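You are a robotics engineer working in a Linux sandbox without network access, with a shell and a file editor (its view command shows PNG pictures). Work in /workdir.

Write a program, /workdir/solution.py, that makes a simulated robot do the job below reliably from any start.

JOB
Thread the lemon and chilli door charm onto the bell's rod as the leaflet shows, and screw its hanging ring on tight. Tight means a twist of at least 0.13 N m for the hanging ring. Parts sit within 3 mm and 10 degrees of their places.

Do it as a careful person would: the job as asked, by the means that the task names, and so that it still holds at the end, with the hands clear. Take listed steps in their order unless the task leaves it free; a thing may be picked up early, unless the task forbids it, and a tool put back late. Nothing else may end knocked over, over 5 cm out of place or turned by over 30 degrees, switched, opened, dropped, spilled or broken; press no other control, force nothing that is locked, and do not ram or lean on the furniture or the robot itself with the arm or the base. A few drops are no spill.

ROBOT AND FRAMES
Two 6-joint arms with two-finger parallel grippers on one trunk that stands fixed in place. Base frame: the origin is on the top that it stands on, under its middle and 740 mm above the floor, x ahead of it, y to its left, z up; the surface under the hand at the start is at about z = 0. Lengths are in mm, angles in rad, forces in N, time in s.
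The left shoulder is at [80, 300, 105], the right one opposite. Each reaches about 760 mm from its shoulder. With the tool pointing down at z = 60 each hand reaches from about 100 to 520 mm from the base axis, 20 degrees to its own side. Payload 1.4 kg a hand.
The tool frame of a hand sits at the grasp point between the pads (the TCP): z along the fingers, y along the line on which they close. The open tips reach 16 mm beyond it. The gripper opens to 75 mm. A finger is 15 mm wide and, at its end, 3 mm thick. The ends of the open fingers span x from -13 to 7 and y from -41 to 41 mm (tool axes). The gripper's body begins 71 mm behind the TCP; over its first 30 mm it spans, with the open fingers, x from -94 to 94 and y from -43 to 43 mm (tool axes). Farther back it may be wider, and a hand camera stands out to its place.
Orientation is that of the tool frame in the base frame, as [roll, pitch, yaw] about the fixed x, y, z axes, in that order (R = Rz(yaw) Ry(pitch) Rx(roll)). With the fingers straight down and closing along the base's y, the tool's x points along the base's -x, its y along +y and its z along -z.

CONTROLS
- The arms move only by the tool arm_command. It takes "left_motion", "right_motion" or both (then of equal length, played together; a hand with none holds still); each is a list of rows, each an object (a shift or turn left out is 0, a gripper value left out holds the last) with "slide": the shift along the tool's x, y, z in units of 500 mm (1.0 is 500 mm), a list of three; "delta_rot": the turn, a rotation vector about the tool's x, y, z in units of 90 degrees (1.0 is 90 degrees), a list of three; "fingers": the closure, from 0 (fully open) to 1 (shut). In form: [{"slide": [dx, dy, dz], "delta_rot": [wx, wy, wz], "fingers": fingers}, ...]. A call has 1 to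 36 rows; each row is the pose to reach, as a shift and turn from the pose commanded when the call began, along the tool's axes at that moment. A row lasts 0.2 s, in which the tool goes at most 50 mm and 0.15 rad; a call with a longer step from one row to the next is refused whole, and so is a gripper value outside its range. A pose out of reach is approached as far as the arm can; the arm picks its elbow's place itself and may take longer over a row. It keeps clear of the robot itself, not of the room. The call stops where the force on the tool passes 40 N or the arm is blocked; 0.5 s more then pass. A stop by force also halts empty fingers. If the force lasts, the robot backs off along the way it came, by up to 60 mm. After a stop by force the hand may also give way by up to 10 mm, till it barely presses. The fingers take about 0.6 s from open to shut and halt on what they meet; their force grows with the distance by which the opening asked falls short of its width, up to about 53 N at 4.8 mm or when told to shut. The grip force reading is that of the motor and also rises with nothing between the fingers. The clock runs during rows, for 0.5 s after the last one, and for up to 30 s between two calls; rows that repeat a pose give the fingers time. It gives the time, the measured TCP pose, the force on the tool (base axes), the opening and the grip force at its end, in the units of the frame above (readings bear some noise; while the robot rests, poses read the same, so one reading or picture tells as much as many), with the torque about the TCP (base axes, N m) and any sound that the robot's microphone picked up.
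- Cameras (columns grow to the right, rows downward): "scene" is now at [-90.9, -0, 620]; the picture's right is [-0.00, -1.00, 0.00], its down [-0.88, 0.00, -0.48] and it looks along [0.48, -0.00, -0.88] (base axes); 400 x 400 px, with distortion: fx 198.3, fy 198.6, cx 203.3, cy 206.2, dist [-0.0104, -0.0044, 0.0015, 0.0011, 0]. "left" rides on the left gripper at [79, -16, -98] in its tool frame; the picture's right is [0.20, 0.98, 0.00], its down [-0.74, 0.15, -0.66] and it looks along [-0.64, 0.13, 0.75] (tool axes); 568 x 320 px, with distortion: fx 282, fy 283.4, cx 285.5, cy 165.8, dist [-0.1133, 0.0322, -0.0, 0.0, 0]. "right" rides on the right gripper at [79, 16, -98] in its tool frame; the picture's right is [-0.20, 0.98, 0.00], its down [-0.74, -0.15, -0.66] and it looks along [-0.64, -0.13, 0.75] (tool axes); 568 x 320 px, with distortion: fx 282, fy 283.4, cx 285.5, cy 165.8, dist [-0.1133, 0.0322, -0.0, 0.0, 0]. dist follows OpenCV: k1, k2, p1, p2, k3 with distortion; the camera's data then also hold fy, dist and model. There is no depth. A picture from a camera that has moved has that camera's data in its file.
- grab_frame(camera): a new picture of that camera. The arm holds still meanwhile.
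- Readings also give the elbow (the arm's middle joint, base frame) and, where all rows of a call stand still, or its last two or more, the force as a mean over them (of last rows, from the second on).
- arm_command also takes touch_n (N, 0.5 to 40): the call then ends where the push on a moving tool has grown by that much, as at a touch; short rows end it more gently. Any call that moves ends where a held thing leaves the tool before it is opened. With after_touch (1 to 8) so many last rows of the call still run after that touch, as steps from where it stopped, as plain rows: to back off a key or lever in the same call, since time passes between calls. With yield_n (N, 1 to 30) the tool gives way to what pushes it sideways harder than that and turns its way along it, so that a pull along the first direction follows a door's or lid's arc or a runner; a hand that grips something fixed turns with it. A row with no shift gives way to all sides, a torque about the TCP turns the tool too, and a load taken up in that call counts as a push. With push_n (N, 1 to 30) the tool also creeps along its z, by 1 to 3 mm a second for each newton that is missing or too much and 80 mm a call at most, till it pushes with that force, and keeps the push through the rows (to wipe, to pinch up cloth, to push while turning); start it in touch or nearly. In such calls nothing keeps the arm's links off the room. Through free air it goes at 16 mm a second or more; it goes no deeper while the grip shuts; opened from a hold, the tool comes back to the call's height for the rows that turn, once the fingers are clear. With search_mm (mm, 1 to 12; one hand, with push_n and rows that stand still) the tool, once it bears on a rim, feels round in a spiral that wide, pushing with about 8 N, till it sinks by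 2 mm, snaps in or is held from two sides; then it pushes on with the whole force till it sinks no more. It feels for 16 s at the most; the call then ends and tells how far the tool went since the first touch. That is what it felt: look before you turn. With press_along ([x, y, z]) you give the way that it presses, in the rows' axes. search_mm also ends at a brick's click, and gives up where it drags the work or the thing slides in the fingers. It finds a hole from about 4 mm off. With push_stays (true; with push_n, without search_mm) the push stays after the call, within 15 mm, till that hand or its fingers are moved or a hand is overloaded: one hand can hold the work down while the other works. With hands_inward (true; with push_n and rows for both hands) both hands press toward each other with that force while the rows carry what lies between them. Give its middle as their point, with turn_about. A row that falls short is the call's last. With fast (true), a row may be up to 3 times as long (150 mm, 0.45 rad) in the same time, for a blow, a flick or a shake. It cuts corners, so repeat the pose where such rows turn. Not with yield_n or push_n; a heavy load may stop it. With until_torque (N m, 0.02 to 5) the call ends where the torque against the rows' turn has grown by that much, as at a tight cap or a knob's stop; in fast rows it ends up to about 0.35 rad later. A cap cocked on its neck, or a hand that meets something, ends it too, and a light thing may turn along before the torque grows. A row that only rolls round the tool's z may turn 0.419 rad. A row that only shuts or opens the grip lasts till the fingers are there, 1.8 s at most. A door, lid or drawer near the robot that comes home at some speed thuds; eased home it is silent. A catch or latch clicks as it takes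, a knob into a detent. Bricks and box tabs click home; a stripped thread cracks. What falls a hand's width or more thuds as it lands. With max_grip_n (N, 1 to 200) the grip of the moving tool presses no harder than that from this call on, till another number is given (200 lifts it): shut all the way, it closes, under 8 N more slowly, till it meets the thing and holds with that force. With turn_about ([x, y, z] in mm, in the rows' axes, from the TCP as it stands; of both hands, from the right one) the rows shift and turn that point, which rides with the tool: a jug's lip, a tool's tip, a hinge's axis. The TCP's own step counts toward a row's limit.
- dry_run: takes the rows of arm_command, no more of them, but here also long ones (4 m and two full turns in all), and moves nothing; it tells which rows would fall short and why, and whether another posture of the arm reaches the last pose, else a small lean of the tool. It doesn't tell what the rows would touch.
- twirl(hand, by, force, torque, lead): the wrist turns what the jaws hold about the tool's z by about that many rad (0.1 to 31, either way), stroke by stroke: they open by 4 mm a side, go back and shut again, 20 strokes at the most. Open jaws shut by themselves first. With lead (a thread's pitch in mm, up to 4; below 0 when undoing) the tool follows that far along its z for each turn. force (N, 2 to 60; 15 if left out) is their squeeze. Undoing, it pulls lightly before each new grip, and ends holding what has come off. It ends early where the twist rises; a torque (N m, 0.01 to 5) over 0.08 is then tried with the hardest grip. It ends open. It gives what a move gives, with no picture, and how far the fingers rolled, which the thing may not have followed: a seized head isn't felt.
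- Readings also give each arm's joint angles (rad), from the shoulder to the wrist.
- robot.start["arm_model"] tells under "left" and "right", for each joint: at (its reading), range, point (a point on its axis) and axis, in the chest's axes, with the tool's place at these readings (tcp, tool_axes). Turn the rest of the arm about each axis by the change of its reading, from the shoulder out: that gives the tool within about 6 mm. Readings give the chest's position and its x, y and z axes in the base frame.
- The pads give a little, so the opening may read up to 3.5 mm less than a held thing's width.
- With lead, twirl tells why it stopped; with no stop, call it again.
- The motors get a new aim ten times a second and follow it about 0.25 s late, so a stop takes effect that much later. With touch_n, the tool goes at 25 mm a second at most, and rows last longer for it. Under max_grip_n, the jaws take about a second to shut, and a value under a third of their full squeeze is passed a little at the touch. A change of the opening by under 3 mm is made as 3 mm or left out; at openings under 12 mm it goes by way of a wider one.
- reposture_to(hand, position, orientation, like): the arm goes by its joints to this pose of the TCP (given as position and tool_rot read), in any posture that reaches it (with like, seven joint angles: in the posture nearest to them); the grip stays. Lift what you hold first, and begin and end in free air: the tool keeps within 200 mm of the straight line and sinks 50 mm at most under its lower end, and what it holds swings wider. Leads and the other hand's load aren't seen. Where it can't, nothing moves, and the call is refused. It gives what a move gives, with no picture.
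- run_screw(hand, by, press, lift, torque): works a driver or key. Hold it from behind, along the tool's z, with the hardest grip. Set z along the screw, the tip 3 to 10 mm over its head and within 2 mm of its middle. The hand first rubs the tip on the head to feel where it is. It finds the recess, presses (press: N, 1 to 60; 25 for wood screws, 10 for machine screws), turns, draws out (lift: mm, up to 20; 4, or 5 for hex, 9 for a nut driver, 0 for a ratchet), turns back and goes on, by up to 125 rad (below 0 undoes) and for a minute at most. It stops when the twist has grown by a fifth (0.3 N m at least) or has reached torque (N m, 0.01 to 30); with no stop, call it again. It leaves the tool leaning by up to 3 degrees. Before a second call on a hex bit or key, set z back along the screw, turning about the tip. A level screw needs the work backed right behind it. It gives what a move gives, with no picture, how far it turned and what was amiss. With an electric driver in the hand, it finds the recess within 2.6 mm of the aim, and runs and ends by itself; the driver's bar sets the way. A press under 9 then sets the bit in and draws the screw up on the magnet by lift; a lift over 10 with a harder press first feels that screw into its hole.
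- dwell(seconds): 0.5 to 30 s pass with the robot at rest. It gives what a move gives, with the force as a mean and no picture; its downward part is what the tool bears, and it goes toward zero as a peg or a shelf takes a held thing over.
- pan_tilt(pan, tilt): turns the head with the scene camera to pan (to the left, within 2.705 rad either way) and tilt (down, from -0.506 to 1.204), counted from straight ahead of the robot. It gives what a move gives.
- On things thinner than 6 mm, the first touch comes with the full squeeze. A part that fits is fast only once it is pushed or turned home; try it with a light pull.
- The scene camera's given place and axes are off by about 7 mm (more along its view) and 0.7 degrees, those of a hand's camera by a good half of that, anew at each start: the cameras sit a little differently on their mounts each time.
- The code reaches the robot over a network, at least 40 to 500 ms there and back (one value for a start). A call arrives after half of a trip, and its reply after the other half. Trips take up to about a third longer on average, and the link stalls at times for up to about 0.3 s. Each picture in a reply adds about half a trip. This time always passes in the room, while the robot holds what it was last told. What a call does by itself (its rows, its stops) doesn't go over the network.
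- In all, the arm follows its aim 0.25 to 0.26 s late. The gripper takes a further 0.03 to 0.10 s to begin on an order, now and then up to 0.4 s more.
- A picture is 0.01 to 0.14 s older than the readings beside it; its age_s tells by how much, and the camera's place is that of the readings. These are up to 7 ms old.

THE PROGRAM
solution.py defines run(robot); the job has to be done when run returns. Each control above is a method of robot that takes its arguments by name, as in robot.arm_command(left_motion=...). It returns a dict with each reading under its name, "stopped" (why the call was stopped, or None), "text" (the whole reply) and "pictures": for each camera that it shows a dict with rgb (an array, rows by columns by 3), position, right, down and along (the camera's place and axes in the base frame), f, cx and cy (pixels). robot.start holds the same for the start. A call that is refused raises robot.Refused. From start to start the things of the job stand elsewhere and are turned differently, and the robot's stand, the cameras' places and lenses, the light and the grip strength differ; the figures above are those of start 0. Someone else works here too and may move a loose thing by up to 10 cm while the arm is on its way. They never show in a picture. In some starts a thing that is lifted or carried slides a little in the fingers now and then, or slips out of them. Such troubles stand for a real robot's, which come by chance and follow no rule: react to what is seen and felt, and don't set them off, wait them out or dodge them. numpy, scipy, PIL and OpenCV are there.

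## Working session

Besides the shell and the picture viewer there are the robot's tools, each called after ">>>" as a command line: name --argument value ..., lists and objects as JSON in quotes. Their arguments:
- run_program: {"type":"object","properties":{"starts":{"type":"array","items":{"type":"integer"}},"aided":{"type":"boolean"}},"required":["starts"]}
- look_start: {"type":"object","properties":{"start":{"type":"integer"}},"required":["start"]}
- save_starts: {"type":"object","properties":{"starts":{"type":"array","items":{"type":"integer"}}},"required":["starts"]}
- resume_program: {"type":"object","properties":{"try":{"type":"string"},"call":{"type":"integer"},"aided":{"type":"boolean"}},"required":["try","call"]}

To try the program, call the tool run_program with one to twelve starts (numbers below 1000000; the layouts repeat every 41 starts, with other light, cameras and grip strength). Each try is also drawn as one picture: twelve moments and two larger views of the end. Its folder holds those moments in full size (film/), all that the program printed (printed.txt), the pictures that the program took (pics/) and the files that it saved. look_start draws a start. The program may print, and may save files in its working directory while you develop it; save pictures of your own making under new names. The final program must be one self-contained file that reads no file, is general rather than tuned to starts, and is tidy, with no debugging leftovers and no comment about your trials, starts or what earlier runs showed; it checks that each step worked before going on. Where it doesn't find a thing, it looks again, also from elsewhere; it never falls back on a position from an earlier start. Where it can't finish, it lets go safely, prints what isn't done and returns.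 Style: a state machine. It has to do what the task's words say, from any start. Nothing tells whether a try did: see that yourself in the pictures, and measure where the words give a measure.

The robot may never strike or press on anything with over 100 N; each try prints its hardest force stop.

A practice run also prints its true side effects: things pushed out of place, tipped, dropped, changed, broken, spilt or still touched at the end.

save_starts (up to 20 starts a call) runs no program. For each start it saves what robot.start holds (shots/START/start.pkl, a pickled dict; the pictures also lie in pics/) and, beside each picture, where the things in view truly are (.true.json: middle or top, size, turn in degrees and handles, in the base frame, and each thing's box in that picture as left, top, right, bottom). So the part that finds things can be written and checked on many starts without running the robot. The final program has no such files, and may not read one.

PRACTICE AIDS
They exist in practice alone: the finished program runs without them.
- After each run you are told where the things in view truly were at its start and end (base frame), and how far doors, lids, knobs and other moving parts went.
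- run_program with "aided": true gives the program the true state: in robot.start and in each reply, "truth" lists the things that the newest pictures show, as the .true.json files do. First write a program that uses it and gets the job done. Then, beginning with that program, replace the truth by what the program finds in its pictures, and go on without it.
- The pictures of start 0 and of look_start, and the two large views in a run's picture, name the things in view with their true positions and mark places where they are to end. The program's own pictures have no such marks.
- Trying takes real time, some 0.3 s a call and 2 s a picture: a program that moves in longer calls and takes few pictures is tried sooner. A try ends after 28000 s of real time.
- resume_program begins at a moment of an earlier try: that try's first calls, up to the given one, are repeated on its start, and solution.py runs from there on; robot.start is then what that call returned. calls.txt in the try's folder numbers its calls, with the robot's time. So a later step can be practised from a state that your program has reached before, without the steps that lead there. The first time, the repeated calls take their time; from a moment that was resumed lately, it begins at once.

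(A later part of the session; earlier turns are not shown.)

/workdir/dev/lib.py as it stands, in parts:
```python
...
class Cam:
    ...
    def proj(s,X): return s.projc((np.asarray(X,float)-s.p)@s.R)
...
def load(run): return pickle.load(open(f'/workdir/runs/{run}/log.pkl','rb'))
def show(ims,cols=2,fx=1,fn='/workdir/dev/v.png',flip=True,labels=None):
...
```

```bash
cd /workdir/dev; cat > t1.py <<'E'
from lib import *
C=pickle.load(open('close10.pkl','rb'))
P={'bead':[229,249,18],'ring':[190,96,11],'lemon':[228,185,35],'chilli':[278,-210,11],'tip':[236,-10,200],'bell':[236,-10,45]}
ims=[];lab=[]
cnt={}
for i,(tag,c,s) in enumerate(C):
    if tag not in P: continue
    cnt[tag]=cnt.get(tag,0)+1
    keep={'bead':(1,5,9,13),'ring':(1,2,3,4,5,6),'lemon':(1,2,4,6),'tip':(1,2),'bell':(1,2),'chilli':(1,2,3,5,7,8)}[tag]
    if cnt[tag] not in keep: continue
    u=c.proj(P[tag]); r={'bead':45,'ring':65,'lemon':80,'chilli':130,'tip':50,'bell':130}[tag]
    im=cv2.getRectSubPix(c.rgb,(2*r,2*r),tuple(map(float,u)))
    im=cv2.resize(im,(300,300),interpolation=cv2.INTER_CUBIC)
    ims.append((255*(im/255.)**0.7).astype(np.uint8)); lab.append(f'{i} {tag}')
show(ims,6,1,labels=lab)
E
python t1.py
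```

```text
(no output)
```

View /workdir/dev/v.png

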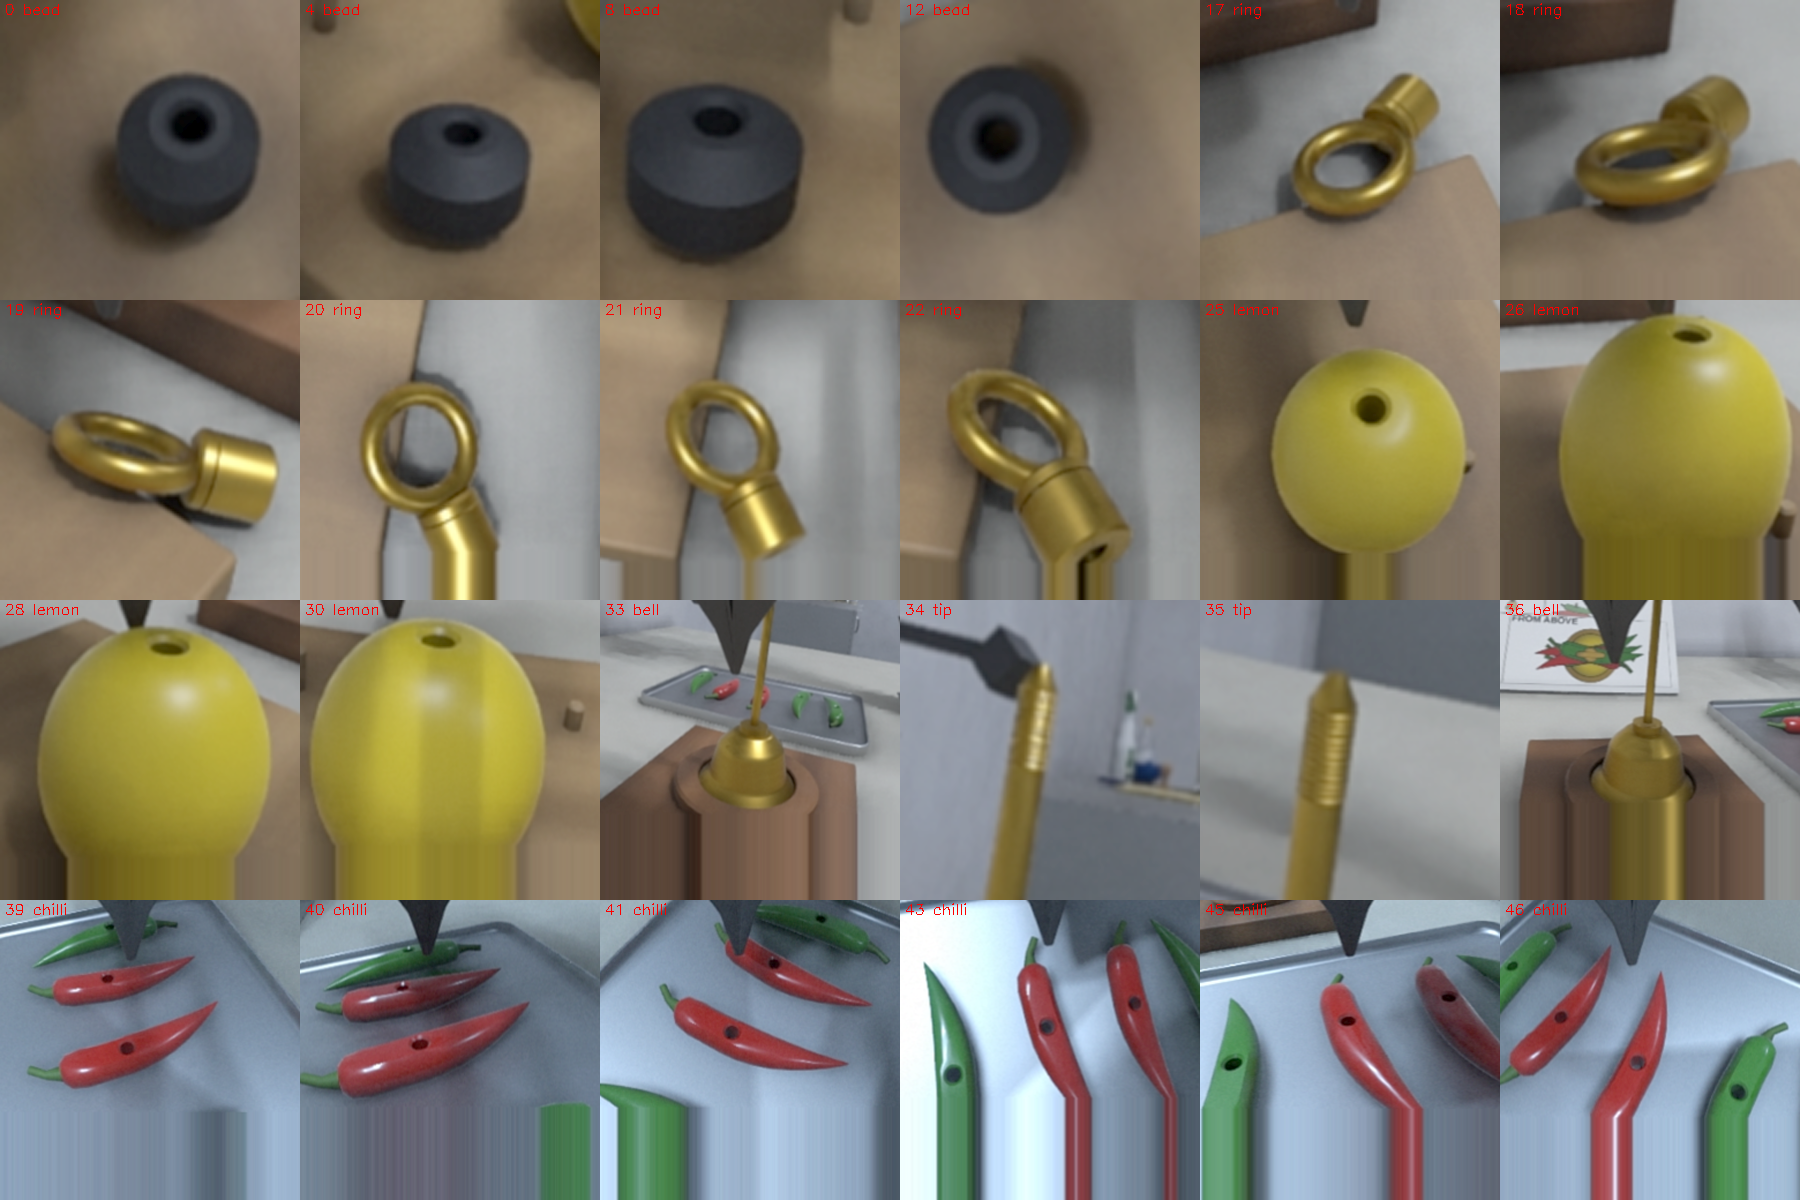

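```bash
mkdir -p /workdir/src; cd /workdir/src; cat > 00_head.py <<'E'
"""Thread the lemon and chilli door charm onto the bell's rod and screw its ring on tight.

The program is a state machine (class Job).  It finds the things in the pictures by fitting
their outlines, calibrates both arms on the threading block, and then takes each part in the
leaflet's order.  One hand threads the part while the other hand's camera watches the rod.

Lengths are in mm and angles in rad.  Poses are 4 x 4 matrices in the base frame.
"""
import enum
import itertools
from collections import namedtuple

import cv2
import numpy as np
from scipy.optimize import least_squares
from scipy.spatial.transform import Rotation


class Setback(Exception):
    """A step did not work out as planned."""
E
cat > 10_geom.py <<'E'
# ------------------------------------------------------------------------------ geometry

X, Y, Z = np.eye(3)
DEG = np.pi / 180


def norm(v):
    return np.linalg.norm(v, axis=-1)


def dot(a, b):
    return np.sum(a * b, axis=-1)


def unit(v):
    return v / np.maximum(norm(v), 1e-12)[..., None]


def wrap(angle):
    return (angle + np.pi) % (2 * np.pi) - np.pi


def rot(axis, angle=1.0):
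    """Rotation matrices for the rotation vectors axis * angle."""
    v = np.asarray(axis, float) * np.asarray(angle, float)[..., None]
    return Rotation.from_rotvec(v.reshape(-1, 3)).as_matrix().reshape(v.shape + (3,))


def rotvec(R):
    return Rotation.from_matrix(R.reshape(-1, 3, 3)).as_rotvec().reshape(R.shape[:-1])


def turned(R, v):
    return (R @ np.asarray(v, float)[..., None])[..., 0]


def angle_about(axis, a, b):
    """The turn about the axis that takes direction a toward direction b."""
    return np.arctan2(dot(axis, np.cross(a, b)), dot(a, b) - dot(a, axis) * dot(b, axis))


def angle_between(a, b):
    return np.arctan2(norm(np.cross(a, b)), dot(a, b))


def swing(a, b):
    """The least rotation that takes direction a to direction b."""
    return rot(unit(np.cross(a, b)), angle_between(a, b))


def heading(v):
    return np.arctan2(v[..., 1], v[..., 0])


def pose(R=np.eye(3), p=(0, 0, 0)):
    R, p = np.asarray(R, float), np.asarray(p, float)
    T = np.zeros(np.broadcast_shapes(R.shape[:-2], p.shape[:-1]) + (4, 4))
    T[..., :3, :3], T[..., :3, 3], T[..., 3, 3] = R, p, 1
    return T


def pose_from_axes(axes, p):
    u, _, v = np.linalg.svd(np.array(axes, float).T)
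    return pose(u @ v, p)


def axes(T):
    return T[..., :3, :3]


def place(T):
    return T[..., :3, 3]


def inverse(T):
    back = np.swapaxes(axes(T), -1, -2)
    return pose(back, -turned(back, place(T)))


def mapped(T, points):
    """Points (n, 3) or one point, given in the frame T, in T's parent frame."""
    points = np.asarray(points, float)
    if points.ndim == 1:
        return turned(axes(T), points) + place(T)
    return points @ np.swapaxes(axes(T), -1, -2) + place(T)[..., None, :]


def shifted(T, shift):
    return pose(axes(T), place(T) + shift)


def nudged(T, step):
    """T shifted by step[:3] and turned about its own origin by step[3:]."""
    return pose(rot(step[..., 3:]) @ axes(T), place(T) + step[..., :3])


def step_between(A, B):
    """The step by which A has to be nudged to become B."""
    turn = rotvec(axes(B) @ np.swapaxes(axes(A), -1, -2))
    return np.concatenate([place(B) - place(A), turn], axis=-1)


def about(point, R):
    """The motion that turns by R about a point."""
    return pose(R, point - turned(R, point))


def tool_axes(azimuth, tilt):
    """Fingers down, then tilted toward the azimuth; they close along a level line."""
    return rot(Z, azimuth) @ rot(-Y, tilt) @ np.diag([-1.0, 1.0, -1.0])


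def grid(*ranges):
    """All combinations of the ranges' values, as one flat array for each range."""
    return [values.ravel() for values in np.meshgrid(*ranges, indexing="ij")]


def ramp(value, zero, one):
    return np.clip((value - zero) / (one - zero), 0, 1)
E
cat > 20_arm.py <<'E'
# ------------------------------------------------------------------------------ arm model

JOINTS = [0, 1, 3, 4, 5, 6]          # the third of the seven joint readings is a dummy
FULL_OPENING = 75.0


class Arm:
    """Kinematics of one arm, as the motors read it and as it truly stands.

    Joint angles q are always the motors' readings.  The calibration holds the joints' zero
    errors (6), the camera's mounting error (6) and the tool's error in the home posture (3).
    """

    HOME = np.array([0.007, 0.45, 1.3, 1.41, 1.566, 0.005])
    SPREAD = np.r_[np.array([0.6, 0.4, 0.4, 3.0, 1.5, 3.5]) * DEG,
                   [3.5] * 3, [0.4 * DEG] * 3, [1.5] * 3]
    SAG_PER_NM = np.array([0, 0.035, 0.035, 0.27, 0.27, 0.27]) * DEG
    PLAY = np.array([0, 0.15, 0.12, 0.18, 0.18, 0.1]) * DEG
    LINK_KG = np.array([0, 1.3, 1.0, 0.45, 0.4, 0.6])

    def __init__(self, name, start):
        self.name, self.side = name, 1 if name == "left" else -1
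        model, chest = start["arm_model"][name], np.array(start["chest position"])
        self.zero = np.array(model["at"])[JOINTS]
        self.limits = np.array(model["range"])[JOINTS]
        self.limits[4] += [0.2, -0.2]                  # keeps off the wrist's singularities
        self.point = np.array(model["point"])[JOINTS] + chest
        self.axis = unit(np.array(model["axis"])[JOINTS])
        self.flange = pose_from_axes(model["tool_axes"], model["tcp"] + chest)
        p = self.point
        self.wrist = p[4] + self.axis[4] * dot(p[5] - p[4], self.axis[4])
        self.mass_at = np.array([p[0], (p[1] + p[2]) / 2, (p[2] + p[3]) / 2, (p[3] + p[4]) / 2,
                                 p[5], mapped(self.flange, [-35, 0, -90])])
        self.note(start)
        self.mount = inverse(self.read) @ camera_pose(start["pictures"][name])
        self.aim = self.read                           # the pose last commanded
        self.set_calibration(np.zeros(15))
        self.load = None                               # the part in the fingers
        self.grasp = None                              # its pose in the tool frame

    def note(self, reply):
        R = Rotation.from_euler("xyz", reply[self.name + "_tool_rot"]).as_matrix()
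        self.read = pose(R, reply[self.name + "_position"])
        self.q = self.angles(self.read)
        self.width = reply[self.name + "_width"]
        self.force = np.array(reply[self.name + "_wrist_force"])
        self.torque = np.array(reply[self.name + "_wrist_torque"])

    def links(self, q):
        """The motion of each link from the model's posture to q."""
        motions = about(self.point, rot(self.axis, q - self.zero))
        for j in range(1, 6):
            motions[..., j, :, :] = motions[..., j - 1, :, :] @ motions[..., j, :, :]
        return motions

    def reading(self, q):
        return self.links(q)[..., 5, :, :] @ self.flange

    def angles(self, T):
        """The joint angles for a read pose; the elbow's is far out of range if out of reach."""
        p, a, n = self.point, self.axis, self.axis[1]
        G = T @ inverse(self.flange)
        wrist = mapped(G, self.wrist) - p[0]
        d1 = angle_about(a[0], self.wrist - p[0], wrist)
        R, wrist = rot(a[0], -d1) @ axes(G), p[0] + turned(rot(a[0], -d1), wrist)
        last = turned(R, a[5])
        pitch = angle_about(n, np.cross(n, a[5]), np.cross(n, last))
        d5 = angle_about(a[4], a[5], turned(rot(n, -pitch), last))
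        d6 = angle_about(a[5], n, turned(rot(a[4], -d5) @ rot(n, -pitch) @ R, n))
        span = wrist + turned(rot(n, pitch), p[3] - self.wrist) - p[1]
        upper, fore = p[2] - p[1], p[3] - p[2]
        cos = (dot(span, span) - upper @ upper - fore @ fore) / (2 * norm(upper) * norm(fore))
        d3 = np.arccos(np.clip(cos, -1, 1)) - angle_about(n, upper, fore)
        d2 = angle_about(n, upper + turned(rot(n, d3), fore), span)
        q = wrap(self.zero + np.stack([d1, d2, d3, pitch - d2 - d3, d5, d6], axis=-1))
        q[..., 2] = np.where(cos < 0.97, q[..., 2], -1.0)
        return q

    def leeway(self, q):
        """The least angle between a joint and its limit."""
        return np.minimum(q - self.limits[:, 0], self.limits[:, 1] - q).min(axis=-1)

    def sag(self, q):
        """How far the joints give under the arm's own weight, unseen by the motors."""
        links = self.links(q)
        R, t = axes(links), place(links)
        weight = -9.81e-3 * self.LINK_KG[:, None] * Z
        beyond = np.triu(np.ones((6, 6)))
        moment = beyond @ np.cross(turned(R, self.mass_at) + t, weight)
        moment -= np.cross(turned(R, self.point) + t, beyond @ weight)
        torque = dot(turned(R, self.axis), moment)
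        return self.SAG_PER_NM * torque + self.PLAY * np.tanh(torque / 0.15)

    def set_calibration(self, values):
        self.calibration, self.offset = values, values[:6]
        drift = place(self.reading(self.HOME + self.offset) - self.reading(self.HOME))
        self.base = pose(p=values[12:] - drift)
        self.lens = self.mount @ pose(rot(values[9:12]), values[6:9])

    def true_links(self, q):
        return self.base @ self.links(q + self.offset + self.sag(q))

    def tool(self, q=None):
        """The true pose of the tool."""
        return self.true_links(self.q if q is None else q)[..., 5, :, :] @ self.flange

    def solve(self, T):
        """The readings at which the tool truly stands at T."""
        q = self.angles(inverse(self.base) @ T) - self.offset
        return q - self.sag(q)


def camera_pose(picture):
    return pose_from_axes([picture[k] for k in ("right", "down", "along")], picture["position"])
E
cd /workdir; cat > build.py <<'E'
import glob,sys
def source(): return '\n\n\n'.join(open(f).read().strip('\n') for f in sorted(glob.glob('/workdir/src/*.py')))+'\n'
if __name__=='__main__':
    s=source(); open('/workdir/dev/S.py','w').write(s)
    if len(sys.argv)>1:
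        if sys.argv[1]=='final': open('/workdir/solution.py','w').write(s)
        else: open('/workdir/solution.py','w').write(s+'\n\n'+open('/workdir/dev/hooks.py').read()+'\n\n'+open(f'/workdir/dev/{sys.argv[1]}.py').read())
E
python build.py; cd dev; cat > t1.py <<'E'
from S import *
import pickle,time
np.set_printoptions(precision=3,suppress=True,linewidth=170)
st=pickle.load(open('../shots/0/start.pkl','rb'))
A={h:Arm(h,st) for h in('left','right')}
rng=np.random.default_rng(0)
for h,a in A.items():
    q=rng.uniform(a.limits[:,0]*.7+.1,a.limits[:,1]*.7,(1000,6)); q[:,0]*=.5; q[:,1]=rng.uniform(-.3,1.2,1000)
    t=time.time(); T=a.reading(q); q2=a.angles(T); print(time.time()-t, np.percentile(norm(place(a.reading(q2)-T)),[50,90,99]),np.percentile(np.abs(q2-q).max(1),[50,90,99]),a.q,st[h+'_joint angles'], a.sag(a.q)/DEG)
for h,a in A.items():
  for rod in((236,-10),(286,-60),(286,40),(236,90),(286,90),(286,140),(245,-52)):
   for z in (228,):
    az=np.arange(-120,121,15)+0.;o=[]
    az=np.arange(-150,31,15)*a.side
    for x in az:
        t=np.arange(0,100,2); q=a.solve(pose(tool_axes(np.full(len(t),x*DEG),t*DEG),[*rod,z])); ok=a.leeway(q)>0.02
        o.append(f'{x}:{t[ok].min()}-{t[ok].max()}' if ok.any() else f'{x}:-')
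    print(h,rod,z,' '.join(o))
E
python t1.py
```

```text
0.003657102584838867 [  0.006 527.451 629.361] [0.    1.35  3.142] [0.007 0.45  1.305 1.403 1.567 0.008] [0.007, 0.45, 0.0, 1.306, 1.403, 1.566, 0.005] [ 0.     0.441  0.289  0.015  0.004 -0.   ]
0.0036575794219970703 [  0.009 501.061 623.524] [0.    1.32  3.142] [0.005 0.459 1.285 1.425 1.565 0.006] [0.007, 0.459, 0.0, 1.286, 1.424, 1.566, 0.005] [ 0.     0.443  0.288 -0.011  0.006 -0.   ]
left (236, -10) 228 -150:- -135:- -120:32-76 -105:24-98 -90:20-98 -75:18-98 -60:18-98 -45:18-98 -30:20-98 -15:24-98 0:34-74 15:- 30:-
left (286, -60) 228 -150:- -135:- -120:46-76 -105:32-98 -90:26-98 -75:24-98 -60:24-98 -45:24-98 -30:26-98 -15:30-98 0:40-78 15:- 30:-
left (286, 40) 228 -150:- -135:- -120:- -105:28-76 -90:22-98 -75:18-98 -60:18-98 -45:16-98 -30:18-98 -15:20-98 0:24-84 15:38-74 30:-
left (236, 90) 228 -150:- -135:- -120:- -105:26-74 -90:18-98 -75:16-98 -60:14-98 -45:14-98 -30:16-98 -15:18-98 0:22-76 15:- 30:-
left (286, 90) 228 -150:- -135:- -120:- -105:34-74 -90:22-82 -75:18-98 -60:16-98 -45:16-98 -30:16-98 -15:16-98 0:20-98 15:28-74 30:-
left (286, 140) 228 -150:- -135:- -120:- -105:- -90:26-74 -75:18-98 -60:16-98 -45:14-98 -30:14-98 -15:16-98 0:18-98 15:22-76 30:-
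left (245, -52) 228 -150:- -135:- -120:36-78 -105:26-98 -90:22-98 -75:22-98 -60:20-98 -45:22-98 -30:24-98 -15:28-98 0:42-76 15:- 30:-
right (236, -10) 228 150:- 135:- 120:34-74 105:22-98 90:18-98 75:18-98 60:16-98 45:16-98 30:18-98 15:22-98 0:30-74 -15:- -30:-
right (286, -60) 228 150:- 135:- 120:- 105:30-74 90:20-98 75:18-98 60:16-98 45:16-98 30:16-98 15:18-98 0:22-98 -15:34-74 -30:-
right (286, 40) 228 150:- 135:- 120:46-74 105:30-98 90:26-98 75:22-98 60:22-98 45:22-98 30:24-98 15:28-98 0:36-80 -15:- -30:-
right (236, 90) 228 150:- 135:- 120:36-98 105:30-98 90:26-98 75:24-98 60:24-98 45:26-98 30:28-98 15:34-98 0:52-74 -15:- -30:-
right (286, 90) 228 150:- 135:- 120:46-78 105:34-98 90:30-98 75:28-98 60:26-98 45:28-98 30:30-98 15:34-98 0:46-78 -15:- -30:-
right (286, 140) 228 150:- 135:- 120:54-98 105:42-98 90:38-98 75:36-98 60:34-98 45:36-98 30:40-98 15:46-98 0:60-78 -15:- -30:-
right (245, -52) 228 150:- 135:- 120:- 105:24-76 90:18-98 75:16-98 60:16-98 45:16-98 30:16-98 15:18-98 0:24-76 -15:- -30:-
```

```bash
cd /workdir/dev; cat > t1.py <<'E'
from lib import *
ims=[]
for k in (1,2,5,7,9,12,13,15,17,19,22,26):
    st=pickle.load(open(f'../shots/{k}/start.pkl','rb'))
    ims+= [st['pictures']['left']['rgb'],st['pictures']['right']['rgb']]
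show(ims,4,0.8)
def wb(im):
    f=im.reshape(-1,3).astype(float)+2; l=np.log(f); c=np.c_[l[:,0]-l[:,1],l[:,2]-l[:,1]]; v=f[:,1]
    m=(np.abs(c)<.3).all(1)&(v>np.percentile(v,50))&(v<240)
    return np.r_[np.median(c[m],0),np.median(v[m]),m.mean()]
for run in('008_start0','008_start4','008_start10','010_start10'):
    L=load(run)
    for h in('left','right'):
        W=np.array([wb(s['pic']['rgb']) for s in L['shots'] if s['cam']==h]); print(run,h,np.percentile(W,[5,50,95],axis=0).T.round(2).tolist())
for k in range(0,12):
    st=pickle.load(open(f'../shots/{k}/start.pkl','rb'))
    print(k,[wb(st['pictures'][c]['rgb']).round(2).tolist() for c in('left','right','scene')])
E
python t1.py
```

```text
008_start0 left [[-0.01, -0.01, 0.0], [-0.07, -0.03, -0.02], [126.75, 144.0, 158.5], [0.46, 0.49, 0.49]]
008_start0 right [[-0.02, -0.02, -0.01], [-0.02, 0.01, 0.04], [132.75, 140.5, 161.0], [0.46, 0.49, 0.5]]
008_start4 left [[0.03, 0.03, 0.04], [-0.11, -0.06, -0.05], [125.5, 137.0, 150.5], [0.43, 0.49, 0.5]]
008_start4 right [[0.01, 0.02, 0.03], [-0.1, -0.06, -0.03], [119.0, 132.0, 143.0], [0.49, 0.49, 0.5]]
008_start10 left [[-0.04, -0.03, -0.02], [0.0, 0.04, 0.05], [133.75, 148.0, 167.25], [0.48, 0.49, 0.5]]
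008_start10 right [[-0.17, -0.16, -0.16], [0.09, 0.12, 0.15], [141.25, 158.0, 173.5], [0.45, 0.49, 0.5]]
010_start10 left [[-0.05, -0.03, -0.02], [0.0, 0.01, 0.09], [139.35, 153.0, 165.65], [0.43, 0.48, 0.5]]
010_start10 right [[-0.17, -0.16, -0.16], [0.09, 0.12, 0.15], [141.95, 155.0, 171.75], [0.42, 0.49, 0.5]]
0 [[0.0, -0.07, 140.0, 0.49], [-0.02, -0.02, 138.0, 0.5], [0.04, -0.07, 165.0, 0.49]]
1 [[-0.01, -0.07, 146.0, 0.5], [-0.07, -0.04, 154.0, 0.49], [-0.05, -0.01, 140.0, 0.49]]
2 [[0.03, -0.09, 131.0, 0.5], [0.03, -0.1, 116.0, 0.49], [0.03, -0.07, 122.0, 0.49]]
3 [[-0.04, 0.0, 162.0, 0.5], [-0.02, -0.07, 154.0, 0.5], [0.0, -0.04, 140.0, 0.49]]
4 [[0.04, -0.11, 141.0, 0.5], [0.02, -0.1, 123.0, 0.49], [0.03, -0.08, 140.0, 0.49]]
5 [[-0.02, -0.03, 129.0, 0.5], [-0.09, 0.01, 158.0, 0.49], [-0.04, -0.01, 146.0, 0.49]]
6 [[-0.03, -0.02, 148.0, 0.49], [-0.01, -0.06, 150.0, 0.49], [-0.02, 0.05, 137.0, 0.49]]
7 [[0.04, -0.11, 130.0, 0.49], [0.06, -0.08, 119.0, 0.5], [0.01, -0.03, 141.0, 0.49]]
8 [[-0.01, -0.07, 173.0, 0.49], [-0.01, -0.08, 153.0, 0.5], [0.01, -0.07, 166.0, 0.49]]
9 [[0.01, -0.09, 177.0, 0.5], [-0.03, -0.08, 145.0, 0.49], [-0.03, -0.03, 163.0, 0.49]]
10 [[-0.02, 0.0, 133.0, 0.49], [-0.16, 0.08, 154.0, 0.49], [-0.04, 0.03, 132.0, 0.49]]
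11 [[0.01, -0.07, 132.0, 0.49], [0.03, -0.09, 133.0, 0.48], [-0.01, -0.02, 140.0, 0.49]]
```

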